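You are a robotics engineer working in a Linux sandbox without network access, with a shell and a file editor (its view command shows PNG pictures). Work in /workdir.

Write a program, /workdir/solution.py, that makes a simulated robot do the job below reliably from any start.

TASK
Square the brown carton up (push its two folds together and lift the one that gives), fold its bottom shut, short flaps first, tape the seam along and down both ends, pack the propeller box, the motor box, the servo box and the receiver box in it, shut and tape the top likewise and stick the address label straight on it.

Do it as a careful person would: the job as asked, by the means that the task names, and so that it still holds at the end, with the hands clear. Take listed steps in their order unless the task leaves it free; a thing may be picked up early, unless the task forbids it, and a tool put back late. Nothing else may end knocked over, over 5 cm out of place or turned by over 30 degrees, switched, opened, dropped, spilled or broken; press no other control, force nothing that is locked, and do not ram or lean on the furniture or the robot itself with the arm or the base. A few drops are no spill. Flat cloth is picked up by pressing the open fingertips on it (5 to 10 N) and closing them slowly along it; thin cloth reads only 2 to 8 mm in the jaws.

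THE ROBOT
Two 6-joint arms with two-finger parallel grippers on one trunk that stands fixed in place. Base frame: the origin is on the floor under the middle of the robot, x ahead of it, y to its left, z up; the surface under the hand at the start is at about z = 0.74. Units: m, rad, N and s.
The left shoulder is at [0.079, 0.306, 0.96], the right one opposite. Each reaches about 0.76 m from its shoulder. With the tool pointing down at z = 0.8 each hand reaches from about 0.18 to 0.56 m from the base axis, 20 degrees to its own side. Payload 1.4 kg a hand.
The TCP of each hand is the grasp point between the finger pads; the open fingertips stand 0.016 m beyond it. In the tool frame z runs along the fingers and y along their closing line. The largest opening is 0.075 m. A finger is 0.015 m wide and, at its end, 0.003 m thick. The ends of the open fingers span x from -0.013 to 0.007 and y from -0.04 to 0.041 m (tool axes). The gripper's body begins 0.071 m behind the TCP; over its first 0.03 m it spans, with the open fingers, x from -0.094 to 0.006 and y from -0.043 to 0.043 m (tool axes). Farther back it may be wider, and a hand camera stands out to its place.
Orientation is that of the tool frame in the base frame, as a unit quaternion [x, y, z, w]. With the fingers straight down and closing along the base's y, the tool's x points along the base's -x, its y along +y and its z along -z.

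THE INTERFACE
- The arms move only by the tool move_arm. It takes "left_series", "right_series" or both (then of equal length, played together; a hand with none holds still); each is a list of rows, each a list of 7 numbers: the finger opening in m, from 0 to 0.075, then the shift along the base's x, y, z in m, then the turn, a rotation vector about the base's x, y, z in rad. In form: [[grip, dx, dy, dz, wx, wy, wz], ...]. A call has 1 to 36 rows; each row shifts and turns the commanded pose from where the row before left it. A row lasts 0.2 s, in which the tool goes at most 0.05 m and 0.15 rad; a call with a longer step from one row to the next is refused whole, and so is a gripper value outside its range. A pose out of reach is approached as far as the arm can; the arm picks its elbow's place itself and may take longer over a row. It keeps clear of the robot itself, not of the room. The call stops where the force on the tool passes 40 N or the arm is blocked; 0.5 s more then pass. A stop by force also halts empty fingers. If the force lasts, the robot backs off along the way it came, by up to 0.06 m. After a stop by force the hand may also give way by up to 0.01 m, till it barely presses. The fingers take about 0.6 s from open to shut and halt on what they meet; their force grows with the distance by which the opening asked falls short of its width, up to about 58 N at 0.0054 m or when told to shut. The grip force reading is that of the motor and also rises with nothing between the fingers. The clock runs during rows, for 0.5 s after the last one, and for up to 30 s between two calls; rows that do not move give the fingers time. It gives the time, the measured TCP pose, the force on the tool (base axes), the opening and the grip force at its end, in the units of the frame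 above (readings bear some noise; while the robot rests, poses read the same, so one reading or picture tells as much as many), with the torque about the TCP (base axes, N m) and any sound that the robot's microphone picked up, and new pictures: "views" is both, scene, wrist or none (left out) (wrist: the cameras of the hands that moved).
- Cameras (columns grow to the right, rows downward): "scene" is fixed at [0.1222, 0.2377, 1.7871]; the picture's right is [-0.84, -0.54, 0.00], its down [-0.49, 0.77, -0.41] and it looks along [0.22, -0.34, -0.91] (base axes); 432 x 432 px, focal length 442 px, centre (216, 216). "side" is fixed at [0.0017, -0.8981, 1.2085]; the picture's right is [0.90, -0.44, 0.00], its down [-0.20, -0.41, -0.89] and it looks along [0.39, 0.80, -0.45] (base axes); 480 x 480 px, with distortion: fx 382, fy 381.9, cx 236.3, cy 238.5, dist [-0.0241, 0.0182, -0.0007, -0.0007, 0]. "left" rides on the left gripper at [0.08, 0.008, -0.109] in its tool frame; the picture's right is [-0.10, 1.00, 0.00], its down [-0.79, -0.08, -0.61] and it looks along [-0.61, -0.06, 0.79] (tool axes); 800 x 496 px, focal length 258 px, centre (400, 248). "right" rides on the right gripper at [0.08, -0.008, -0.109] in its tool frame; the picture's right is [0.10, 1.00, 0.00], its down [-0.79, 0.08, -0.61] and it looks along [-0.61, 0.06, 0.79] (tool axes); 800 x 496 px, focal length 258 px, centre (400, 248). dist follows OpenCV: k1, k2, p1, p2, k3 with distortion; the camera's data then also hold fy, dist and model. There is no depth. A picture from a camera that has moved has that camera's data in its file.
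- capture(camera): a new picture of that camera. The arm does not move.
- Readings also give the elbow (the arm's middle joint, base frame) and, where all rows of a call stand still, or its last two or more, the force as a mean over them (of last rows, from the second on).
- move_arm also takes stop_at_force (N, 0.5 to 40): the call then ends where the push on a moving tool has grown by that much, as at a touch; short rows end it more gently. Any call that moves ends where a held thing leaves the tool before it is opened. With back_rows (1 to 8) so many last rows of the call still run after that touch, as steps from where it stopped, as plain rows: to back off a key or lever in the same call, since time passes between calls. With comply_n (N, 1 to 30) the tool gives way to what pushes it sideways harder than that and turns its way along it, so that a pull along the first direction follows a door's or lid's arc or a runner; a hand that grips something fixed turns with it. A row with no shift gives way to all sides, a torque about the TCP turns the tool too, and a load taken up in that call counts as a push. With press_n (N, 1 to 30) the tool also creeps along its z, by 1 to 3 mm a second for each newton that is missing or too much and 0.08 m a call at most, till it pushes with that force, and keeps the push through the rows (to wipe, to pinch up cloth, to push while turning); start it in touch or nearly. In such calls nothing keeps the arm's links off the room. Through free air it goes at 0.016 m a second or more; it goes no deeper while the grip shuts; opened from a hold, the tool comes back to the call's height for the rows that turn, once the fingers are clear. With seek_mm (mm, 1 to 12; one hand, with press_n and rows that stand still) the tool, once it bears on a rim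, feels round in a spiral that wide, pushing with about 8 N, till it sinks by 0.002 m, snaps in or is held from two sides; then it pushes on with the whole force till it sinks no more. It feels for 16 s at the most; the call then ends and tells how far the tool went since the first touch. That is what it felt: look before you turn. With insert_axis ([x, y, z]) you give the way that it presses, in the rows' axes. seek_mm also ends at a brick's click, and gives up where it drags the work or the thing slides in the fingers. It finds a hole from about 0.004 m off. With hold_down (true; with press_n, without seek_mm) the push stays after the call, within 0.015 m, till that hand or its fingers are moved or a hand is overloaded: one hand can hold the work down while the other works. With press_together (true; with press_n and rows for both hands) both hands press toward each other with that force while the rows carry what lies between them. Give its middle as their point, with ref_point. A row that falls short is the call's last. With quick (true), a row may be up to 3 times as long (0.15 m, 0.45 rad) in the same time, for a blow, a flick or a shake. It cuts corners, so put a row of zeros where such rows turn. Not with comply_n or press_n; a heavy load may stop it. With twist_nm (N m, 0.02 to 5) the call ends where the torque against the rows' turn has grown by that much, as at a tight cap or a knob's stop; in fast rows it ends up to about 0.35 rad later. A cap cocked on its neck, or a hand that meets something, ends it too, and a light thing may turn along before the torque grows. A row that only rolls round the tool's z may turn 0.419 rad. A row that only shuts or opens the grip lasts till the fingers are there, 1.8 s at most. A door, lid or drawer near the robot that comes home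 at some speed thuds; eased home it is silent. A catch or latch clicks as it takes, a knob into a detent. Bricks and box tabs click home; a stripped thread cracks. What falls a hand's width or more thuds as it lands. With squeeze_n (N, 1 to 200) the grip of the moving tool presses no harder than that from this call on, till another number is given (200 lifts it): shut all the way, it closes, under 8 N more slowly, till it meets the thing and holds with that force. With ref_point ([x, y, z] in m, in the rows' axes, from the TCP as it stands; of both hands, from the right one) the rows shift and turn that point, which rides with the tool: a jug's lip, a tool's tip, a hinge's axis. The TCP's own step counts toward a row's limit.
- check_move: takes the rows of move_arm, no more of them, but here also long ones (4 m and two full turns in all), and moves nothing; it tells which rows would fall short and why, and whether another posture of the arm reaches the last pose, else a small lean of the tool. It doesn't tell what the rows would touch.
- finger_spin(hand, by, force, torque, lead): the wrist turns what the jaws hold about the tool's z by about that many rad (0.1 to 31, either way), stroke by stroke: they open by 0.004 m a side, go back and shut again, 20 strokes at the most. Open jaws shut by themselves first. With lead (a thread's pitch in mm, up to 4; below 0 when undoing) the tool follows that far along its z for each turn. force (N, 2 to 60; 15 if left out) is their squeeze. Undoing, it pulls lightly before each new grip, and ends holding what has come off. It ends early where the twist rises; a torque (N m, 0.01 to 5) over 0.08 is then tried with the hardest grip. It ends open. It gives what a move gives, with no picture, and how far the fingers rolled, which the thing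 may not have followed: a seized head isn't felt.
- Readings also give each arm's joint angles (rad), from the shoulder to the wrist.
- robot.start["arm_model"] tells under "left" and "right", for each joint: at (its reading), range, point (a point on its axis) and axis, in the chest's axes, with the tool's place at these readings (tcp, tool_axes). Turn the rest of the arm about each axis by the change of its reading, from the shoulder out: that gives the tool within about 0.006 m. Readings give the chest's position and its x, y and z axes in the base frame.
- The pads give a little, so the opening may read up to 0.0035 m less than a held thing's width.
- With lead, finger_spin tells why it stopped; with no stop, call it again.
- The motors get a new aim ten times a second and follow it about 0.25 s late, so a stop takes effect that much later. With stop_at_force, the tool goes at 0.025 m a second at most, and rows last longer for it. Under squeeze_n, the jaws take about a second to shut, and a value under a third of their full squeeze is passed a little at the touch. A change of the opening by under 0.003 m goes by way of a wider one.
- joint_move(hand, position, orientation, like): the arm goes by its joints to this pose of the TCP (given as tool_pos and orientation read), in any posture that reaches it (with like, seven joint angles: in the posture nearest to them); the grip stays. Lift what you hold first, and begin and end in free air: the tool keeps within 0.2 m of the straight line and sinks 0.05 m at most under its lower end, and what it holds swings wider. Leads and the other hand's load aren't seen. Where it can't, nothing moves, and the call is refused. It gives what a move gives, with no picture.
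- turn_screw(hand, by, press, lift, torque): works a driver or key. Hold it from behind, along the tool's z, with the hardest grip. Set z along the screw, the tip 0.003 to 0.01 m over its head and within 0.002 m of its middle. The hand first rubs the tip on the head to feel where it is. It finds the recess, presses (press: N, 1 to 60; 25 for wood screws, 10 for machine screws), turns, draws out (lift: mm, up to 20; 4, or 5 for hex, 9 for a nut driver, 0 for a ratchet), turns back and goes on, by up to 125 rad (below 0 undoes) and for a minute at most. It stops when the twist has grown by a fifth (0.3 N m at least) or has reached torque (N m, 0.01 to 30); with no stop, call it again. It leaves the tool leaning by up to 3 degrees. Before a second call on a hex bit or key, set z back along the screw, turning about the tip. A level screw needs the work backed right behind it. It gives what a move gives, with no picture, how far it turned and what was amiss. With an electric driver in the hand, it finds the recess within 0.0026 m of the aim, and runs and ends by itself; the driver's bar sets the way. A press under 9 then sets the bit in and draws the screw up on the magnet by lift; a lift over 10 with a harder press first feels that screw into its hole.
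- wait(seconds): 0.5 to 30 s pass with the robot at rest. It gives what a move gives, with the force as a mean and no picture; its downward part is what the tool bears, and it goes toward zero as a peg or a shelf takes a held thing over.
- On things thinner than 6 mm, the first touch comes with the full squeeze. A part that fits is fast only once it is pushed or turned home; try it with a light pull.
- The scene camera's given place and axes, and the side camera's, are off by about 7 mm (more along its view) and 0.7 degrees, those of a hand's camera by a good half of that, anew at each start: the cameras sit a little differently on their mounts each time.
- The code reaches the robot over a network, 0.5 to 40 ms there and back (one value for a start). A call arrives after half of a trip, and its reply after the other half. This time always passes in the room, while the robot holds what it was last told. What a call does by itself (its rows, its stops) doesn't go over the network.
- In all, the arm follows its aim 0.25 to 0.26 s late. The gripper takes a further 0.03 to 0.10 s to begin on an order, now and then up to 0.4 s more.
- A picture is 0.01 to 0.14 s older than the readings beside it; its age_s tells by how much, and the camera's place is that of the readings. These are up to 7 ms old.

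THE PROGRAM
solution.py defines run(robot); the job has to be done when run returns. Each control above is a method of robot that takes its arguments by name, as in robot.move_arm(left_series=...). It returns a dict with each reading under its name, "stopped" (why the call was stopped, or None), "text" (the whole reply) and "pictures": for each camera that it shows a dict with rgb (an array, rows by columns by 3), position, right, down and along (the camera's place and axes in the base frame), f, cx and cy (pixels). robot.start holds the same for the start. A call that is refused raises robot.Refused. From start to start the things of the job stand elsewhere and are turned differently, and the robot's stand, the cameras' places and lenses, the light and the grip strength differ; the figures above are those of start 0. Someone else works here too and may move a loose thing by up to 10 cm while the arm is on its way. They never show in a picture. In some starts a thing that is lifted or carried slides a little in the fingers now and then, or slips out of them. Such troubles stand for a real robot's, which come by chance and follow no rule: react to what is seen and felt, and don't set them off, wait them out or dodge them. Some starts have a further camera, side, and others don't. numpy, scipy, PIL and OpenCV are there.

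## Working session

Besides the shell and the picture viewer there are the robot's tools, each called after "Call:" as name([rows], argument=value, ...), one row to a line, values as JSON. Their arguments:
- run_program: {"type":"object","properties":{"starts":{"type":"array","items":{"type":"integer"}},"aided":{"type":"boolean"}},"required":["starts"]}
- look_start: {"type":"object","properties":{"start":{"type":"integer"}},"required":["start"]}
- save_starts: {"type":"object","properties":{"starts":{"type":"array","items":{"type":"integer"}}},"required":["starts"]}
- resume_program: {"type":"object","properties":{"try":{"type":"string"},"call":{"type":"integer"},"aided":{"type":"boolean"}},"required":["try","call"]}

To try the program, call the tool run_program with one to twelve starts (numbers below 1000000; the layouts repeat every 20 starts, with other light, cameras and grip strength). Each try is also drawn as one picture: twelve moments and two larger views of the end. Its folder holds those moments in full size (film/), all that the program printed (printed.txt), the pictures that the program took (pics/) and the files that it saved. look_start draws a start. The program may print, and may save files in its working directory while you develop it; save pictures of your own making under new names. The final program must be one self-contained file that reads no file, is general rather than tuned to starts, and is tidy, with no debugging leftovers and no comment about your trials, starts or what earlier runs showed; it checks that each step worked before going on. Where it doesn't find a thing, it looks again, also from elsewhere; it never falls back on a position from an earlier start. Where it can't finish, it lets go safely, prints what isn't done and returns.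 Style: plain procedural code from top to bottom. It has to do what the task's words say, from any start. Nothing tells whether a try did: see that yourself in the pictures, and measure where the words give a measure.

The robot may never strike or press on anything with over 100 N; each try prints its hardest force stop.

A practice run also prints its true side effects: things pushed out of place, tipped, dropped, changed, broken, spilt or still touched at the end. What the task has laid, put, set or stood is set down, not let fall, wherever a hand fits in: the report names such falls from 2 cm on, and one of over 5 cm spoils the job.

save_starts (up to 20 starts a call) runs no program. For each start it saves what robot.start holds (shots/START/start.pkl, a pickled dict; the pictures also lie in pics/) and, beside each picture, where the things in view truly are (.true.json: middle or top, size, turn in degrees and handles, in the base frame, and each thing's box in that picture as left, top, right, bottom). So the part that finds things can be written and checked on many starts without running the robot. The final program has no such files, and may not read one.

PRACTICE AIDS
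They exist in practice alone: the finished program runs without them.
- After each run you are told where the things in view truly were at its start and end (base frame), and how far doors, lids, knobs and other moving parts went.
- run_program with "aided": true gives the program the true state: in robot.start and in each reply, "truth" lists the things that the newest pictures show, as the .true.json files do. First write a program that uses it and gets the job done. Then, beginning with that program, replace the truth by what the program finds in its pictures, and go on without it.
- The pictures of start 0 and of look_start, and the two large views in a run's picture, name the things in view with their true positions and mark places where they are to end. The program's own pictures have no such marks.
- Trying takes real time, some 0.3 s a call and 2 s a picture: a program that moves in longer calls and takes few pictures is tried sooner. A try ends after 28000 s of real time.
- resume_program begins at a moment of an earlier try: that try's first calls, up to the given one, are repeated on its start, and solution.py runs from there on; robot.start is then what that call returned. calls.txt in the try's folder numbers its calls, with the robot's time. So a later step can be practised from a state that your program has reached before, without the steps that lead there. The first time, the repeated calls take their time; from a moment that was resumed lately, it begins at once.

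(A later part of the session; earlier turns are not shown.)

View /workdir/tmp/m1.png

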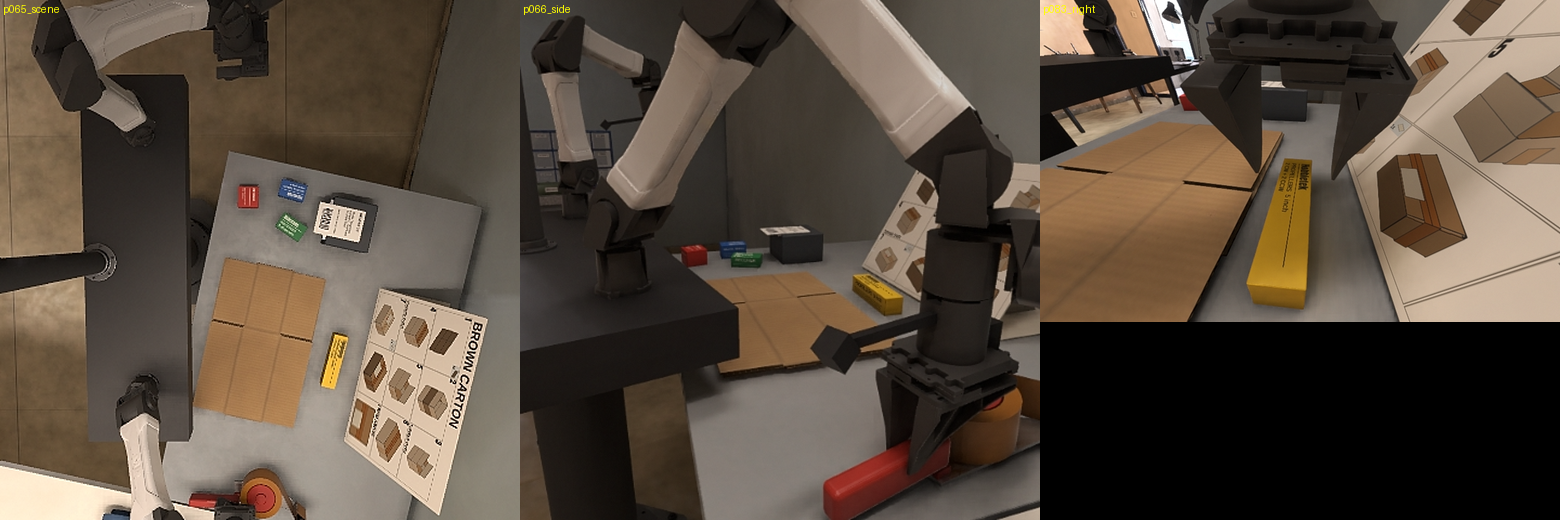

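View /workdir/tmp/m.png

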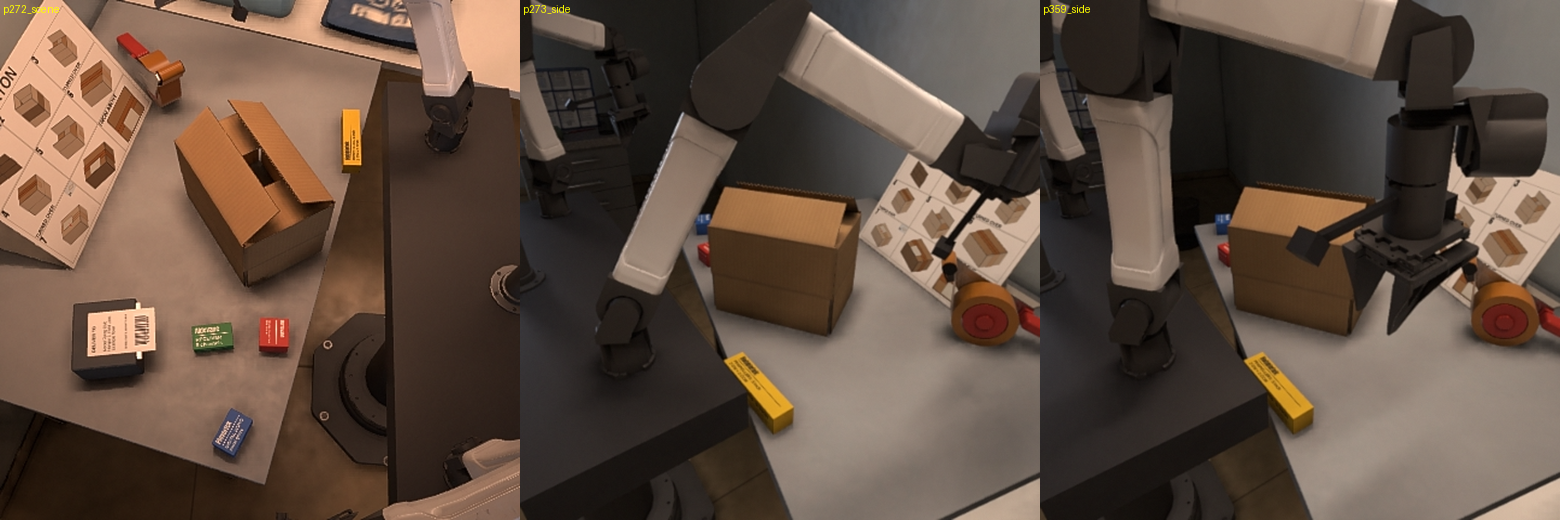

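```bash
cd /workdir; wc -l dev/*.py | tail -40; cat tmp/dryall.txt | tail -60; ls runs | tail -20
```

```text
    11 dev/t_flat.py
    11 dev/t_fold.py
    34 dev/t_fric.py
    22 dev/t_gun.py
    14 dev/t_gun2.py
    13 dev/t_gun3.py
    13 dev/t_gunfit.py
    34 dev/t_hold.py
    28 dev/t_hold2.py
    21 dev/t_hold3.py
    13 dev/t_lab.py
    18 dev/t_lay.py
    14 dev/t_leaf.py
    14 dev/t_leaf2.py
    14 dev/t_log.py
    22 dev/t_long.py
    28 dev/t_map.py
    13 dev/t_pack.py
    13 dev/t_piv.py
    24 dev/t_pose.py
    29 dev/t_pose2.py
    21 dev/t_pose3.py
    14 dev/t_pose4.py
    20 dev/t_prop.py
    19 dev/t_see.py
    23 dev/t_short.py
    18 dev/t_short2.py
    24 dev/t_tab.py
    23 dev/t_tape.py
    11 dev/t_tint.py
    14 dev/t_top.py
    27 dev/t_tum.py
    21 dev/t_tum2.py
    11 dev/t_vp.py
    35 dev/t_work.py
    10 dev/t_x.py
   135 dev/tape.py
    39 dev/tt.py
    81 dev/wrap.py
  3524 total
== 0 t=948 calls=399 cpu=51 gun:r(180, 0, 0)->[ 240 -640]-10 pro:r(0, 0, 0)->[ 480 -600]90 mot:l(180, 0, 0)->[280  60]30 rec:r(180, 0, 0)->[ 200 -520]60 [0,0] [12,0] ser:l(180, 0, 0)->[300  80]30 (-20,90)
== 1 t=950 calls=411 cpu=64 gun:r(180, -20, 0)->[ 460 -440]-10 pro:r(0, 10, 0)->[ 220 -380]90 ser:l(180, 0, 0)->[300 200]-0 [0,-12] [12,0] gun:r(180, 0, 0)->[ 380 -420]30 mot:l(0, 0, 0)->[260 100]-0 rec:l(0, 0, 0)->[260  80]30 (20,90)
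== 2 t=899 calls=376 cpu=277 gun:r(180, -20, 0)->[ 260 -500]-0 pro:r(180, -10, 0)->[ 480 -480]90 rec:r(0, -10, -16)->[ 220 -360]-0 [6,0] ser:l(180, 20, 0)->[ 240 -220]90 (0,90)
== 3 t=917 calls=387 cpu=100 gun:r(180, 0, 0)->[ 520 -500]40 pro:r(180, -10, -8)->[ 340 -500]150 [12,0] mot:r(270, -20, 0)->[ 280 -300]30 ser:l(0, 0, 0)->[360  80]-0 rec:l(180, 0, 0)->[360  80]-0 (-10,90)
== 4 t=931 calls=390 cpu=73 gun:r(180, 0, 0)->[ 280 -580]-0 pro:r(0, 0, 0)->[ 500 -460]60 ser:r(0, 0, 0)->[ 200 -500]90 [-12,0] [0,0] rec:l(180, 0, 0)->[280  80]30 (0,90)
== 5 t=917 calls=387 cpu=67 gun:r(180, 0, 0)->[ 280 -560]-0 pro:r(0, 0, 0)->[ 500 -460]60 mot:l(180, 0, 0)->[300 120]-0 [0,0] ser:l(180, 10, 0)->[300  80]30 rec:l(0, 0, 0)->[300  80]30 (0,90)
== 6 t=919 calls=396 cpu=98 gun:r(180, 0, 0)->[ 420 -540]-10 pro:r(180, -10, -8)->[ 280 -440]-0 [6,0] gun:r(180, 0, 0)->[ 460 -440]40 mot:l(90, 0, 0)->[380 100]-0 ser:l(0, 0, 0)->[380  80]-0 rec:l(0, 0, 0)->[380  80]-0 (0,90)
== 7 t=929 calls=399 cpu=54 gun:r(180, -20, 0)->[ 220 -540]-10 pro:r(0, 0, 0)->[ 440 -540]150 mot:l(0, 0, 0)->[300 120]-0 [0,-12] [12,0] ser:l(180, -10, 0)->[280  80]-0 rec:l(180, 0, 0)->[280  80]-0 (0,90)
== 8 t=926 calls=398 cpu=49 gun:r(180, -20, 0)->[ 260 -500]-0 pro:r(180, 0, 0)->[ 480 -480]90 [0,-6] [-6,6] mot:l(90, 0, 0)->[260  80]30 ser:l(180, 0, 0)->[240 100]90 rec:l(180, 0, 0)->[280  80]30 (-20,90)
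== 9 t=892 calls=378 cpu=59 gun:r(180, 0, 0)->[ 220 -580]-10 pro:r(0, 0, 0)->[ 460 -540]60 [0,-6] [12,0] ser:l(0, 0, 0)->[280  80]-0 (0,90)
== 10 t=894 calls=377 cpu=52 gun:r(180, -10, 0)->[ 260 -540]-0 pro:r(180, 0, 0)->[ 480 -540]90 [0,0] ser:l(0, 0, 0)->[320  80]-0 rec:l(0, 0, 0)->[320  80]-0 (0,90)
== 11 t=914 calls=389 cpu=60 gun:r(180, 0, 0)->[ 260 -500]-0 pro:r(0, 10, 0)->[ 480 -500]90 rec:r(180, 20, 0)->[ 480 -380]-0 [0,-18] [0,0] ser:l(0, 0, 0)->[240 100]-0 (0,90)
== 12 t=891 calls=375 cpu=265 gun:r(180, 0, 0)->[ 300 -520]10 pro:r(0, 0, 24)->[ 560 -540]90 [24,0] ser:l(0, 0, 0)->[360 100]90 rec:r(0, 20, -8)->[ 300 -300]120 (-30,-90)
== 13 t=926 calls=389 cpu=79 gun:r(180, -20, 0)->[ 260 -540]-0 pro:r(0, 0, 0)->[ 500 -460]60 [6,-12] [6,6] ser:l(0, 10, 0)->[320  80]-0 rec:l(0, 0, 0)->[320  80]-0 (0,90)
== 14 t=872 calls=363 cpu=74 gun:r(180, 0, 0)->[ 200 -620]-0 pro:r(180, 0, 8)->[ 460 -640]60 mot:l(180, 0, 0)->[280  40]60 [0,0] (-40,-90)
== 15 t=948 calls=401 cpu=97 gun:r(180, -10, 0)->[ 460 -440]-10 pro:r(0, 20, 0)->[ 220 -380]90 [0,0] gun:r(180, 0, 0)->[ 420 -400]40 mot:l(90, 0, 0)->[280 100]30 ser:l(0, 10, 0)->[ 220 -180]90 rec:l(0, 10, 0)->[ 220 -180]90 (0,90)
== 16 t=879 calls=365 cpu=63 gun:r(180, 0, 0)->[ 280 -600]-0 pro:r(0, 10, 0)->[ 460 -540]-0 [-6,0] [0,0] (0,90)
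== 17 t=885 calls=366 cpu=149 gun:r(180, 0, 0)->[ 280 -580]-0 [6,-6] mot:l(0, 0, 0)->[340 140]-0 ser:l(0, 0, 0)->[300  60]60 (0,90)
== 18 t=910 calls=387 cpu=58 gun:r(180, 0, 0)->[ 200 -520]-0 pro:r(180, 0, 0)->[ 480 -540]-0 mot:l(90, 0, 0)->[260 120]-0 [0,0] [6,0] ser:l(0, 0, 0)->[260  80]60 (0,90)
== 19 t=882 calls=366 cpu=73 gun:r(180, -10, 0)->[ 280 -580]-0 [6,-6] ser:l(0, 0, 0)->[340  80]-0 rec:l(180, 0, 0)->[340  80]-0 (0,90)
carry<clamp_and_carry<stand_up l label 12:2
carry<clamp_and_carry<turn_over l motor box 19:4
carry<clamp_and_carry<turn_over l motor box 4:2
clamp_and_carry<stand_up l label 12:1
clamp_and_carry<turn_over l motor box 4:2
let_up<tape_off<tape_seam b arms 0:1 1:2 2:2 3:1 4:1 5:1 6:1 7:1 8:1 9:1
let_up<tape_off<tape_seam b arms 10:1 11:2 12:1 13:1 14:1 15:2 16:1 17:1 18:1 19:1
lower<meet_folds<drag r gun 13:3
lower<meet_folds<drag r stand 4:3
press_down<tape_off<tape_seam b arms 0:0 1:0 2:0 3:0 4:0 5:0 6:0 7:0 8:0 9:0
press_down<tape_off<tape_seam b arms 10:0 11:0 12:0 13:0 14:0 15:0 16:0 17:0 18:0 19:0
push_folds<drag<square_up r stand 16:1
push_folds<drag<square_up r stand 4:-9
put<move<make_room r J3 14:0
release<put<move l stand 11:2
release<put<move r leaflet 3:4
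release<put<put_away r leaflet 3:4
release<stow<pack r carton 0:-5 1:-5 2:-5 3:-5 4:-5 5:-5 6:-5 7:-5 8:-5 9:-5
release<stow<pack r carton 10:-5 11:-5 12:-5 13:-5 14:-5 15:-5 17:-5 18:-5 19:-5
roll<tape_off<tape_seam r stand 11:1 16:1
roll<tape_off<tape_seam r stand 4:1
take<fetch<stow r leaflet 16:4
take<move<fetch l label 9:1
take<move<make_room r stand 13:0
take<move<make_room r stand 1:-2 2:-2 3:1 7:-1 8:-2
take<move<make_room r table 12:4
take<move<make_room r table 2:3
travel<tape_on<tape_seam r leaflet 11:3 16:0
063_start2
064_start2
065_start2
066_start2
067_start18
067_start2
067_start5
067_start6
068_start11
068_start16
068_start2
068_start6
069_start1
069_start11
069_start12
069_start14
069_start16
069_start26
069_start3
069_start9
```

```bash
cd /workdir/dev; cat core.py cam.py body.py motion.py
```

```text
import numpy as np
import cv2
from scipy.spatial.transform import Rotation
from scipy.spatial import ConvexHull

TABLE = 0.74
OPEN = 0.075
HANDS = ("left", "right")
X, Y, Z = np.eye(3)
DEGREE = np.pi / 180
S = {}
DBG = [lambda *a: 0]


def unit(v):
    v = np.asarray(v, float)
    return v / np.linalg.norm(v)


def turn(vec):
    return cv2.Rodrigues(np.asarray(vec, float))[0]


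def rot(axis, degrees):
    return turn(unit(axis) * np.radians(degrees))


def rotvec(R):
    return Rotation.from_matrix(R).as_rotvec()


def pose(p, R=np.eye(3)):
    T = np.eye(4)
    T[:3, :3] = R
    T[:3, 3] = p
    return T


def inv(T):
    return pose(-T[:3, :3].T @ T[:3, 3], T[:3, :3].T)


def apply(T, points):
    return np.asarray(points, float) @ T[:3, :3].T + T[:3, 3]


def shifted(T, d):
    return pose(T[:3, 3] + d, T[:3, :3])


def frame(x, y, yaw, z=TABLE):
    return pose([x, y, z], turn(yaw * Z))


def place_of(T):
    return np.array([T[0, 3], T[1, 3], np.arctan2(-T[0, 1], T[1, 1])])


def aim(z, x):
    """Tool axes with the fingers along z and the camera side toward x."""
    z = unit(z)
    y = unit(np.cross(z, x))
    return np.column_stack([np.cross(y, z), y, z])


def blend(A, B, s):
    return pose(A[:3, 3] + s * (B[:3, 3] - A[:3, 3]), turn(s * rotvec(B[:3, :3] @ A[:3, :3].T)) @ A[:3, :3])


def apart(A, B):
    return np.linalg.norm(B[:3, 3] - A[:3, 3]), np.linalg.norm(rotvec(B[:3, :3] @ A[:3, :3].T))


BASE = {"left": np.array([0.06, 0.3, 0.96]), "right": np.array([0.06, -0.3, 0.96])}
WRIST = np.array([-0.0445, 0.0, -0.1665])
UPPER, FORE, KINK, NECK = 0.264, 0.2523, 0.2403, 0.074
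LIMITS = np.array([[-2.5, 2.5], [-1.536, 2.059], [0.035, 3.054], [-1.536, 1.536], [-1.45, 1.45], [-2.059, 2.059]])


def joints(hand, T):
    """Joint angles for a tool pose, and how far (rad) they stay from their ends; below 0 it is out of reach."""
    w = apply(T, WRIST) - BASE[hand]
    yaw = np.arctan2(w[1], w[0])
    R = turn(-yaw * Z) @ T[:3, :3]
    side = np.arcsin(np.clip(R[1, 2], -1, 1))
    pitch = np.arctan2(R[0, 2], R[2, 2])
    if pitch < -0.5:
        pitch += 2 * np.pi
    local = (turn(pitch * Y) @ turn(-side * X)).T @ R
    roll = np.arctan2(local[1, 0], local[0, 0])
    r = np.hypot(w[0], w[1]) - 0.02 - NECK * np.sin(pitch)
    h = w[2] - NECK * np.cos(pitch)
    c = (r * r + h * h - UPPER ** 2 - FORE ** 2) / (2 * UPPER * FORE)
    bend = np.arccos(np.clip(c, -1, 1))
    shoulder = np.arctan2(r, h) - np.arctan2(FORE * np.sin(bend), UPPER + FORE * np.cos(bend))
    q = np.array([yaw, shoulder, bend + KINK, pitch - shoulder - bend - KINK, side, roll])
    room = min((q - LIMITS[:, 0]).min(), (LIMITS[:, 1] - q).min(), (0.97 - c) * 2)
    return q, room


def links(hand, q):
    """Shoulder, elbow, the two wrist points and the tool pose for these joint angles."""
    Rz = turn(q[0] * Z)
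    shoulder = BASE[hand] + Rz @ (0.02 * X)
    elbow = shoulder + Rz @ turn(q[1] * Y) @ (UPPER * Z)
    first = elbow + Rz @ turn((q[1] + q[2] - KINK) * Y) @ (FORE * Z)
    R = Rz @ turn((q[1] + q[2] + q[3]) * Y)
    second = first + R @ (NECK * Z)
    R = R @ turn(-q[4] * X) @ turn(q[5] * Z)
    return shoulder, elbow, first, second, pose(second - R @ WRIST, R)


def jacobian(hand, q):
    """How the TCP's place and turn change with each joint."""
    T = links(hand, q)[-1]
    near = [links(hand, q + 1e-5 * e)[-1] for e in np.eye(6)]
    return np.column_stack([np.r_[N[:3, 3] - T[:3, 3], rotvec(N[:3, :3] @ T[:3, :3].T)] / 1e-5 for N in near])
from core import *


def view_of(picture):
    """A picture with its camera's pose as a matrix."""
    R = np.column_stack([picture["right"], picture["down"], picture["along"]])
    u, _, vt = np.linalg.svd(R)
    return dict(rgb=picture["rgb"], smooth=cv2.GaussianBlur(picture["rgb"].astype(np.float32), (0, 0), 0.6), T=pose(picture["position"], u @ vt),
                f=picture["f"], fy=picture.get("fy", picture["f"]), c=np.array([picture["cx"], picture["cy"]]) - 0.5, dist=picture.get("dist"))


def project(view, points, T=None):
    T = view["T"] if T is None else T
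    p = (np.asarray(points, float) - T[:3, 3]) @ T[:3, :3]
    n = p[..., :2] / np.maximum(p[..., 2:], 0.005)
    if view["dist"] is not None:
        r2 = np.minimum((n ** 2).sum(-1, keepdims=True), 2)
        n = n * (1 + view["dist"][0] * r2 + view["dist"][1] * r2 * r2)
    return n * [view["f"], view["fy"]] + view["c"]


def on_plane(view, pixels, height):
    n = (np.asarray(pixels, float) - view["c"]) / [view["f"], view["fy"]]
    rays = np.concatenate([n, np.ones(n.shape[:-1] + (1,))], -1) @ view["T"][:3, :3].T
    return view["T"][:3, 3] + rays * ((height - view["T"][2, 3]) / np.minimum(rays[..., 2:], -1e-3))


def sample(image, pixels):
    p = np.asarray(pixels, np.float32)
    flat = p.reshape(-1, p.shape[-2], 2) if p.ndim > 2 else p[None]
    out = cv2.remap(image, flat[..., 0], flat[..., 1], cv2.INTER_LINEAR, borderMode=cv2.BORDER_REPLICATE)
    return out.reshape(p.shape[:-1] + image.shape[2:])
from cam import *


def cuboid(lo, hi):
    return np.array([[x, y, z] for x in (lo[0], hi[0]) for y in (lo[1], hi[1]) for z in (lo[2], hi[2])], float)


def barrel(a, b, radius, n=8):
    R = aim(np.subtract(b, a), [0.31, 0.52, 0.79])
    ring = radius * np.array([np.cos(t) * R[:, 0] + np.sin(t) * R[:, 1] for t in np.arange(n) * 2 * np.pi / n])
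    return np.vstack([ring + a, ring + b])


def hand_parts(hand, opening):
    """Convex pieces of a hand, as corner points in the tool frame."""
    parts = []
    for s in (-1, 1):
        g = opening / 2
        parts.append(np.array([[x, s * (g + y), z] for x, y, z in (
            (0.006, 0, 0.016), (-0.011, 0, 0.016), (0.006, 0.003, 0.016), (-0.011, 0.003, 0.016), (0.006, 0.008, -0.008),
            (0.006, 0, -0.06), (0.006, 0.022, -0.06), (-0.05, 0, -0.045), (-0.05, 0.022, -0.06), (-0.05, 0, -0.06))]))
        parts.append(cuboid((-0.094, s * (g - 0.015), -0.067), (0.006, s * (g + 0.022), -0.056)))
    parts.append(cuboid((-0.078, -0.043, -0.093), (-0.011, 0.043, -0.064)))
    parts.append(barrel((-0.0445, 0, -0.09), (-0.0445, 0, -0.2), 0.031))
    y = 0.008 if hand == "left" else -0.008
    parts.append(barrel((0.083, y, -0.112), (0.1, y, -0.134), 0.018))
    parts.append(barrel((0.09, y, -0.125), (-0.02, 0, -0.14), 0.006, 4))
    return parts


def arm_parts(hand, T, opening):
    """Convex pieces of a whole arm in the base frame, for this tool pose."""
    q = joints(hand, T)[0]
    shoulder, elbow, first, second, _ = links(hand, q)
    across = turn(q[0] * Z) @ Y
    out = -np.cross(across, unit(second - first))
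    bent = elbow + 0.06 * np.cross(unit(first - elbow), across)
    return [apply(T, p) for p in hand_parts(hand, opening)] + [
        barrel(second + 0.03 * out, second + 0.078 * out, 0.033), barrel(first, second + 0.04 * out - 0.03 * unit(second - first), 0.03),
        barrel(first - 0.035 * across, first + 0.035 * across, 0.035), barrel(first, bent, 0.038),
        barrel(elbow, bent, 0.05), barrel(shoulder, elbow, 0.042)]


def paint(view, parts, grow=0, T=None):
    """The picture's mask of these convex pieces."""
    T = view["T"] if T is None else T
    mask = np.zeros(view["rgb"].shape[:2], np.uint8)
    for part in parts:
        part = part[(part - T[:3, 3]) @ T[:3, 2] > 0.015]
        if len(part) > 2:
            cv2.fillConvexPoly(mask, cv2.convexHull(np.clip(project(view, part, T), -4000, 4000).round().astype(np.int32)), 1)
    return cv2.dilate(mask, cv2.getStructuringElement(cv2.MORPH_ELLIPSE, (2 * grow + 1,) * 2)) if grow else mask
from cam import *

NO_LOAD = np.zeros((0, 4))
TIP = np.array([-0.0025, 0, 0.016])


class Trouble(Exception):
    """A step did not work."""


def require(condition, complaint):
    if not condition:
        raise Trouble(complaint)


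def as_read(hand, reading=None):
    r = reading or S["reading"]
    return pose(r[hand + "_tool_pos"], Rotation.from_quat(r[hand + "_orientation"]).as_matrix())


def truly(hand, T, error):
    """Where the tool is when it reads T. error holds six joint offsets and a shift."""
    return shifted(links(hand, joints(hand, T)[0] + error[:6])[-1], error[6:])


def to_read(hand, T):
    error = S["error"][hand]
    return links(hand, joints(hand, shifted(T, -error[6:]))[0] - error[:6])[-1]


def measured(hand):
    return truly(hand, as_read(hand), S["error"][hand])


def force(hand):
    return np.array(S["reading"][hand + "_force"])


def gap(hand):
    return S["reading"][hand + "_finger_gap"]


def aimed(hand):
    return truly(hand, S["sent"][hand], S["error"][hand])


def begin(robot):
    S.update(robot=robot, reading=robot.start, error={h: np.zeros(9) for h in HANDS}, grey={}, world={}, things={}, held={}, guesses=[], heard="")
    S["load"] = {h: NO_LOAD for h in HANDS}
    S["sent"] = {h: as_read(h) for h in HANDS}
    S["grip"] = {h: min(OPEN, gap(h)) for h in HANDS}
    S["mount"] = {h: inv(as_read(h)) @ view_of(robot.start["pictures"][h])["T"] for h in HANDS}
    S["mount"].update({c: view_of(p)["T"] for c, p in robot.start["pictures"].items() if c not in HANDS})


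def line(A, B, speed=0.2, spin=0.62):
    """The poses, one a row, that lead from A to B."""
    d, a = apart(A, B)
    n = max(1, int(np.ceil(max(d / (0.2 * speed), a / (0.2 * spin)) - 1e-6)))
    return [blend(A, B, (i + 1) / n) for i in range(n)]


def route(hand, stops, speed=0.2, spin=0.62):
    rows, last = [], aimed(hand)
    for T in stops:
        rows += line(last, T, speed, spin)
        last = T
    return rows


def play(paths, grips=None, **options):
    """Play one pose a row for each hand in paths."""
    n = max(len(p) for p in paths.values())
    paths = {h: list(p) + [p[-1]] * (n - len(p)) for h, p in paths.items()}
    grips = {h: np.broadcast_to((grips or {}).get(h, S["grip"][h]), n) for h in paths}
    for h, path in paths.items():
        require(min(joints(h, T)[1] for T in path) > -0.08, f"the {h} hand cannot reach that far")
    for i in range(0, n, 36):
        series = {}
        for h, path in paths.items():
            rows, last = [], S["sent"][h]
            for T, g in zip(path[i:i + 36], grips[h][i:]):
                T = to_read(h, T)
                d, a = apart(last, T)
                T = blend(last, T, min(1, 0.0499 / (d + 1e-9), 0.1499 / (a + 1e-9)))
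                rows.append([float(v) for v in (g, *(T[:3, 3] - last[:3, 3]), *rotvec(T[:3, :3] @ last[:3, :3].T))])
                last = T
            series[h + "_series"] = rows
            S["sent"][h], S["grip"][h] = last, rows[-1][0]
        S["reading"] = r = S["robot"].move_arm(**series, **options)
        S["heard"] += str(r.get("heard"))
        if r["stopped"] or "short by" in r["text"]:
            for h in paths:
                S["sent"][h] = as_read(h)
            raise Trouble(r["stopped"] or "an arm fell short")


def go(hand, *stops, grip=None, speed=0.2, spin=0.62, **options):
    play({hand: route(hand, stops, speed, spin)}, None if grip is None else {hand: grip}, **options)


def go_both(left, right, grips=None, speed=0.2, spin=0.62, **options):
    """Take both hands through their lists of poses, in step."""
    paths, last = {h: [] for h in HANDS}, {h: aimed(h) for h in HANDS}
    for pair in zip(left, right):
        n = max(len(line(last[h], T, speed, spin)) for h, T in zip(HANDS, pair))
        for h, T in zip(HANDS, pair):
            paths[h] += [blend(last[h], T, (i + 1) / n) for i in range(n)]
            last[h] = T
    play(paths, grips, **options)


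def pause(seconds):
    S["reading"] = S["robot"].wait(seconds=seconds)


def settle(goals, within=0.002, tries=3):
    """Correct what the soft joints leave short of these poses. Gives each hand's lead, the shift that its aim needs."""
    for k in range(tries):
        paths = {}
        for h, T in goals.items():
            now, A = measured(h), aimed(h)
            d, a = apart(now, T)
            if a > 0.035 and k == 0:
                paths[h] = line(A, pose(A[:3, 3] + T[:3, 3] - now[:3, 3], T[:3, :3] @ now[:3, :3].T @ A[:3, :3]))
            elif d > within:
                paths[h] = line(A, shifted(A, 0.85 * (T[:3, 3] - now[:3, 3])))
        if paths:
            play(paths)
    return {h: aimed(h)[:3, 3] - T[:3, 3] for h, T in goals.items()}


def tip(point, R):
    """The tool pose that has the fingertips' middle at this point."""
    return pose(point - R @ TIP, R)


def fingertip(T):
    return apply(T, TIP)


STIFF = np.array([250, 250, 200, 12, 14, 9])


def bearing(hand, T, push, point=TIP):
    """The aim that makes the soft arm stand at T while that point of the tool pushes with this force."""
    q = joints(hand, T)[0]
    return links(hand, q + jacobian(hand, q).T @ np.r_[push, np.cross(T[:3, :3] @ point, push)] / STIFF)[-1]
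```

```bash
cd /workdir/dev; cat plan.py carry.py
```

```text
from body import *
from motion import *

BEAM = cuboid((-0.07, -0.44, 0.79), (0.158, 0.44, 0.862))
POST = cuboid((-0.08, -0.03, 0.86), (-0.015, 0.03, 1.7))
MARGIN = 0.025
FINGER = np.array([[-0.0025, 0.002, 0.009, 0.008], [-0.005, 0.004, -0.005, 0.011], [-0.003, 0.006, -0.022, 0.011], [-0.022, 0.006, -0.024, 0.012],
                   *[[x, 0.01, -0.043, 0.012] for x in (-0.004, -0.022, -0.04)], *[[x, 0.008, -0.062, 0.014] for x in np.linspace(-0.085, -0.004, 5)]])
PALM = np.array([*[[x, y, -0.08, 0.021] for x in (-0.06, -0.03) for y in (-0.025, 0, 0.025)], *[[-0.0445, 0, z, 0.033] for z in (-0.11, -0.14, -0.17)],
                 [0.092, 0, -0.123, 0.027], *[[x, 0, -0.13, 0.012] for x in (0.005, 0.03, 0.055)]])
GIRTH = np.r_[0.033, 0.035, 0.035, [0.042] * 8]


def block(T, lo, hi):
    """A box to keep clear of, given by two corners in the frame T."""
    return inv(T @ pose(np.add(lo, hi) / 2)), np.abs(np.subtract(hi, lo)) / 2


def balls(hand, q, opening):
    """Middles and radii of spheres that cover the arm, the hand and what it holds."""
    shoulder, elbow, first, second, T = links(hand, q)
    finger = FINGER + [0, opening / 2, 0, 0]
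    own = np.vstack([finger, finger * [1, -1, 1, 1], PALM, S["load"][hand]])
    out = np.cross(unit(second - first), [-np.sin(q[0]), np.cos(q[0]), 0])
    arm = [second, second + 0.06 * out, (first + second) / 2, *np.linspace(first, elbow, 6), *np.linspace(elbow, shoulder, 4)[1:3]]
    return np.vstack([apply(T, own[:, :3]), arm]), np.r_[own[:, 3], GIRTH]


def corners_of(blocks):
    return [apply(inv(T), cuboid(-half, half)) for T, half in blocks]


def clearance(blocks):
    """A function that tells how far points stay from these blocks."""
    frames, halves = np.array([b[0][:3] for b in blocks]), np.array([b[1] for b in blocks])

    def distance(points):
        d = np.abs((points @ frames[:, :, :3].reshape(-1, 3).T).reshape(len(points), -1, 3) + frames[:, :, 3]) - halves
        return (np.linalg.norm(np.maximum(d, 0), axis=2) + np.minimum(d.max(2), 0)).min(1)

    return distance


def world_without(*names):
    return [b for name, blocks in S["world"].items() if name not in names for b in blocks]


def gauge(hand, ignore=(), also=()):
    """A function that tells how far the arm's spheres stay from the things known, the other arm and its own upper arm."""
    other, from_things = HANDS[hand == "left"], clearance([*world_without(*ignore), *also])
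    centres, sizes = balls(other, joints(other, aimed(other))[0], gap(other))

    def distance(points, radii):
        d = from_things(points)
        if other not in ignore:
            d = np.minimum(d, (np.linalg.norm(points[:, None] - centres, axis=2) - sizes).min(1))
        upper = np.vstack([points[-3:], BASE[hand], BASE[hand] - 0.06 * Z])
        d[:-10] = np.minimum(d[:-10], np.linalg.norm(points[:-10, None] - upper, axis=2).min(1) - 0.072)
        return d - radii

    return distance


def way(hand, q0, q1, opening):
    """Joint angles that lead from q0 to q1 clear of everything, or None."""
    distance = gauge(hand)
    ends = [(p, distance(p, r)) for p, r in (balls(hand, q, opening) for q in (q0, q1))]
    lever = np.array([0.5, 0.5, 0.45, 0.25, 0.2, 0.12]) + 0.2 * bool(len(S["load"][hand]))

    def free(a, b):
        s, length = 0, np.linalg.norm((b - a) * lever) + 1e-9
        while True:
            p, r = balls(hand, a + s * (b - a), opening)
            need = np.min([d - 0.002 + 0.15 * np.linalg.norm(p - at, axis=1) for at, d in ends], 0)
            spare = (distance(p, r) - np.minimum(need, MARGIN)).min()
            if spare < 0 or s == 1:
                return spare >= 0
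            s = min(1, s + (0.01 + spare) / length)

    if ends[1][1].min() < -0.03:
        return None
    if free(q0, q1):
        return [q0, q1]
    chance, trees, found = np.random.default_rng(0), [[[q0]], [[q1]]], []
    for i in range(1500):
        mine, others = trees[i % 2], trees[1 - i % 2]
        q = mine[chance.integers(len(mine))][-1] + chance.normal(0, chance.uniform(0.01, 0.1), 6) / lever
        q = np.clip(q, LIMITS[:, 0] + [0, 0, 0.5, 0, 0, 0] + 0.13, LIMITS[:, 1] - 0.13)
        a, b = (min(tree, key=lambda path: np.linalg.norm((path[-1] - q) * lever)) for tree in (mine, others))
        if free(a[-1], q):
            mine.append(a + [q])
            if free(q, b[-1]):
                found.append((a + [q] + b[::-1])[::1 - 2 * (i % 2)])
        if len(found) > 3 or (found and i > 400):
            break
    if not found:
        return None
    path = min(found, key=lambda p: np.linalg.norm(np.diff(p, axis=0) * lever, axis=1).sum())
    for _ in range(2):
        path, short = [a + s * (b - a) for a, b in zip(path, path[1:]) for s in (0, 0.5)] + path[-1:], []
        while len(path) > 1:
            short.append(path[0])
            path = path[next((k for k in range(len(path) - 1, 1, -1) if free(path[0], path[k])), 1):]
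        path = (short + path)[::-1]
    return path


def sweep(hand, q0, q1, pace=1):
    """The rows that take the arm from one set of joint angles to another."""
    fine = [links(hand, q0 + s * (q1 - q0))[-1] for s in np.linspace(0, 1, 13)]
    n = int(np.ceil(12 * max(max(d / 0.046, a / 0.14) for d, a in map(apart, fine, fine[1:])) / pace)) or 1
    return [links(hand, q0 + s * (q1 - q0))[-1] for s in np.arange(1, n + 1) / n]


def travel(hand, T, grip=None):
    """Take the hand through free air to this pose."""
    q, room = joints(hand, T)
    path = way(hand, joints(hand, aimed(hand))[0], q, max(gap(hand), grip or 0)) if room > -0.05 else None
    require(path, f"the {hand} hand finds no free way")
    rows = [row for a, b in zip(path, path[1:]) for row in sweep(hand, a, b, 0.7 if len(S["load"][hand]) else 1)]
    play({hand: rows}, None if grip is None else {hand: grip})


def hover(hand, T, grip=None):
    """Travel to this pose and settle there. Gives the hand's lead."""
    travel(hand, T, grip)
    return settle({hand: T})[hand]


def parking(hand):
    return pose([0.27, 0.42 if hand == "left" else -0.5, 0.98], aim([0.15, 0, -1], -X))


def park(*hands):
    for hand in hands:
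        if max(apart(aimed(hand), parking(hand))) > 0.03:
            travel(hand, parking(hand))


def furnish():
    """Note the table and the robot's stand."""
    S["world"] = {"table": [block(np.eye(4), (-1, -2, 0.5), (2, 2, TABLE))],
                  "stand": [block(np.eye(4), BEAM[0], BEAM[-1]), block(np.eye(4), POST[0] - 0.02, POST[-1] + 0.02)]}


def axes(azimuth, lean, roll=0):
    """Tool axes with the fingers leaning from straight down toward this azimuth. With no roll the camera is behind them."""
    return rot(Z, azimuth) @ rot(Y, -lean) @ aim(-Z, -X) @ rot(Z, roll)
from see import *

WORK_GRIP = (0, -10, 0)
GUN_BALLS = np.array([*[[*(ROLL + rot(Z, a) @ (0.028 * X)), 0.031] for a in range(0, 360, 60)], [*ROLLER, 0.029], [0.1, -0.03, 0, 0.029],
                      [0.07, -0.03, 0, 0.029], [-0.005, -0.025, -0.015, 0.022], [-0.005, 0.003, -0.015, 0.022],
                      *[[h, HANDLE, 0, 0.018] for h in (-0.138, -0.105, -0.072, -0.04)]])


def hold_pose(name, size, flip, lean, tilt):
    """The tool's pose on a box or the gun that lies at the origin."""
    if name == "gun":
        point = [-0.075 if flip else -0.052, HANDLE, GUN_HEIGHT - 0.003]
    else:
        point = [0, 0, max(size[2] - 0.008, 0.024 + 0.0004 * abs(tilt))]
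    return pose(point, rot(Z, flip) @ rot(X, tilt) @ rot(Y, lean) @ aim(-Z, X))


def opening_for(name, size):
    return OPEN if name == "gun" else min(OPEN, size[1] + 0.026)


def holds(hand, name, T, size, flips=None, leans=(0, 8, -8), tilts=(0, 6, -6), room=0.06, also=()):
    """The holds (flip, lean, tilt) by which the hand gets at the thing at T, the best first."""
    distance, found = gauge(hand, ("table", name, *HANDS), also), []
    for flip in flips or range(0, 360, 90 if size and size[0] == size[1] else 180):
        for lean in leans:
            for tilt in tilts:
                low = T @ hold_pose(name, size, flip, lean, tilt)
                (q, below), (_, above) = joints(hand, low), joints(hand, shifted(low, 0.05 * Z))
                clear = distance(*balls(hand, q, opening_for(name, size))).min() if min(below, above) > room else -1
                if clear > -0.001:
                    found.append((abs(lean) / 2 + abs(tilt) - 500 * min(clear, 0.025) - 20 * min(below, 0.3), flip, lean, tilt))
                    break
    return [hold[1:] for hold in sorted(found)]


def ready_holds(name, T, size, later=False):
    """The holds by which the right hand can take a thing to work with it: now, or later, with the carton open on its work spot."""
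    carton = block(frame(*S["places"]["work"]), (-0.095, -0.13, 0), (0.095, 0.13, 0.19))
    return holds("right", name, T, size, *[[v] for v in WORK_GRIP] * (name == "gun"), room=0.14 if later else 0.06, also=[carton] * later)


def footprint(name, size):
    """Points on the outline of a thing that lies at the origin."""
    rims = [c[[0, 2, 6, 4]] for c in corners_of(thing_blocks(name, np.eye(4), size))]
    return np.vstack([np.linspace(rim, np.roll(rim, 1, 0), 4)[1:].reshape(-1, 3) for rim in rims]) + 0.02 * Z


def clear_of_stand(points):
    """How far a thing with these points lies in front of the robot's stand, whose beam hangs low over the table."""
    return np.where(np.abs(points[..., 1]) < BEAM[-1, 1] + 0.02, points[..., 0] - BEAM[-1, 0], 1).min(-1)


def zones_for(name):
    """The room that a thing has to leave free: that kept for the carton and the hands and, unless it is the gun, for the gun at work."""
    return S["zones"] + [block(frame(*S["places"]["work"]), (-0.04, -0.2, 0), (0.04, 0.17, 0.1))] * (name != "gun")


def free_spots(name, size):
    """Poses on the table where a thing is clear of everything and of the room kept for the carton, the handiest first."""
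    distance, rim, found = clearance(world_without("table", name) + zones_for(name)), footprint(name, size), []
    spots = np.array([[x, y, TABLE] for x in np.arange(0.2, 0.62, 0.02) for y in np.arange(-0.7, -0.25 if name == "gun" else 0.45, 0.02)])
    spots = spots[np.linalg.norm(spots[:, :2] - BASE["right"][:2], axis=1) < 0.62]
    for yaw in np.radians(range(-20, 91, 10) if name == "gun" else range(0, 180, 30)):
        points = spots[:, None] + rim @ turn(yaw * Z).T
        inside = -(points[..., :2] @ S["edges"][:, :2].T + S["edges"][:, 2]).max((1, 2))
        keep = (inside > (-0.02 if name == "gun" else 0.01)) & (clear_of_stand(points) > 0.02)
        clear = distance(points[keep].reshape(-1, 3)).reshape(-1, len(rim)).min(1)
        far = np.maximum(np.linalg.norm(spots[keep, :2] - BASE["right"][:2], axis=1), 0.44)
        cost = far / 3 - np.minimum(clear, 0.05) - np.minimum(inside[keep], 0.03) + 0.02 * np.linalg.norm(spots[keep] - S["things"][name][0][:3, 3], axis=1)
        found += [(c, x, y, yaw) for c, (x, y, _), room in zip(cost, spots[keep], clear) if room > 0.015]
    return [frame(*spot[1:]) for spot in sorted(found)]


def holding(hand):
    """The name of what the hand holds. Notes it as lost if the jaws have shut on nothing."""
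    if hand in S["held"] and gap(hand) < 0.012:
        name = S["held"].pop(hand)[0]
        S["things"][name] = frame(*measured(hand)[:2, 3], 0), S["things"][name][1]
        S["load"][hand] = NO_LOAD
    return S["held"].get(hand, [None])[0]


def where(name):
    """A thing's pose on the table and its size; it is looked for first if it was lost."""
    if name not in S["world"]:
        find([name], S["things"][name][0][:2, 3])
    return S["things"][name]


def take(hand, name, hold):
    """Pick a thing up by this hold. Tells whether it still lay there when the hand came."""
    T, size = S["things"][name]
    grip = hold_pose(name, size, *hold)
    above = shifted(T @ grip, 0.05 * Z)
    lead = hover(hand, above, opening_for(name, size))
    if not spot(name, [look(hand)], place_of(T), 0.04):
        del S["world"][name]
        return False
    off, turned = apart(T, S["things"][name][0])
    if off > 0.015 or turned > 0.2 or S["things"][name][1] != size:
        return False
    low = S["things"][name][0] @ grip
    go(hand, shifted(low, lead + 0.035 * Z), speed=0.08)
    lead = settle({hand: shifted(low, 0.035 * Z)})[hand]
    go(hand, shifted(low, lead), speed=0.08)
    lead = settle({hand: low})[hand]
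    go(hand, aimed(hand), grip=0, squeeze_n=200 if name == "gun" else 20)
    DBG[0]("shut", name, gap(hand))
    if abs(gap(hand) - (size[1] if size else 0.023)) > 0.007:
        go(hand, aimed(hand), aimed(hand), aimed(hand), grip=opening_for(name, size))
        raise Trouble(f"the jaws have missed the {name}")
    del S["world"][name]
    if name == "gun":
        load = GUN_BALLS + (0, 0, GUN_HEIGHT, 0)
    else:
        load = np.array([[x * (size[0] - size[1]), 0, size[2] / 2, 0.6 * size[1]] for x in np.linspace(-0.5, 0.5, 4)])
    grip = hold_pose(name, size, *hold[:2], 0)
    S["held"][hand], S["load"][hand] = (name, hold, grip), np.c_[apply(inv(grip), load[:, :3]), load[:, 3]]
    out = (0.02 - clear_of_stand(apply(S["things"][name][0], footprint(name, size))).clip(max=0.02)) * X
    go(hand, *[shifted(low, lead + d) for d in (0.005 * Z, out + 0.005 * Z, out + 0.05 * Z)], speed=0.08)
    require(holding(hand), f"the {name} has slipped out")
    return True


def release(hand, low, lead):
    """Lower what the hand holds till the tool is at low, and open the jaws. Gives the hand's lead."""
    name = holding(hand)
    require(name, f"the {hand} hand has lost its load")
    go(hand, shifted(low, lead + 0.008 * Z), speed=0.06)
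    lead = settle({hand: shifted(low, 0.008 * Z)})[hand]
    go(hand, shifted(low, lead - 0.003 * (name == "gun") * Z), speed=0.04)
    go(hand, aimed(hand), aimed(hand), aimed(hand), grip=min(OPEN, gap(hand) + (0.03 if name == "gun" else 0.013)))
    del S["held"][hand]
    S["load"][hand] = NO_LOAD
    return lead


def put(hand, T, hold=None):
    """Set what the hand holds down on the table at T."""
    name, taken, grip = S["held"][hand]
    size = S["things"][name][1]
    low = T @ (grip if name == "gun" and not hold else hold_pose(name, size, *(hold or taken)))
    above = shifted(low, 0.05 * Z)
    release(hand, low, hover(hand, above))
    note(name, T, size)
    go(hand, shifted(above, 0.02 * Z), speed=0.1)


def put_away(hand):
    """Set what the hand holds down where it lay, or on a free spot if it cannot go there."""
    name, hold, grip = S["held"][hand]
    (T, size), distance = S["things"][name], clearance(world_without("table"))
    rim = apply(T, footprint(name, size))
    for goal in [T] * bool(min(distance(rim).min(), clear_of_stand(rim)) > 0.015) + free_spots(name, size):
        if holds(hand, name, goal, size, *[[v] for v in hold], room=0.03):
            return put(hand, goal)
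    raise Trouble(f"there is no place to put the {name}")


def plan_move(name, for_work):
    """A hand, its hold on a thing, a free spot and the hold there. The right hand can take it up there for work, if may or must be."""
    T, size = where(name)
    tilts = (0, 6, -6) if name == "gun" else (0, 8, -8, 16, -16, 24, -24)
    takes = [(hand, hold) for hand in HANDS for hold in holds(hand, name, T, size, None, (0, 10, -10, 20, -20), tilts)[:4]]
    spots = free_spots(name, size)
    for handy, most in ((True, 8), (True, 24), (for_work, 24)):
        for goal in spots:
            if not handy or ready_holds(name, goal, size, True):
                for hand, hold in takes:
                    puts = abs(hold[2]) <= most and holds(hand, name, goal, size, hold[:1] * (name == "gun"), hold[1:2], tilts[:1 + 2 * (name != "gun")])
                    if puts:
                        return hand, hold, goal, puts[0]
    raise Trouble(f"there is no place to put the {name}")


def move(name, for_work):
    """Take a thing to a free spot."""
    for _ in range(4):
        hand, hold, goal, there = plan_move(name, for_work)
        DBG[0]("move", name, hand, hold, place_of(goal), there)
        if take(hand, name, hold):
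            put(hand, goal, there)
            if not spot(name, [look(hand)], place_of(goal), 0.06):
                del S["world"][name]
            return park(hand)
    raise Trouble(f"the {name} is never where it was")


def fetch(name):
    """Get a thing into the right hand, ready for work, by way of a handier spot if need be."""
    for _ in range(6):
        if holding("right") == name:
            return
        options = ready_holds(name, *where(name))
        if options:
            take("right", name, options[0])
        else:
            move(name, True)
    raise Trouble(f"the {name} cannot be picked up")
```

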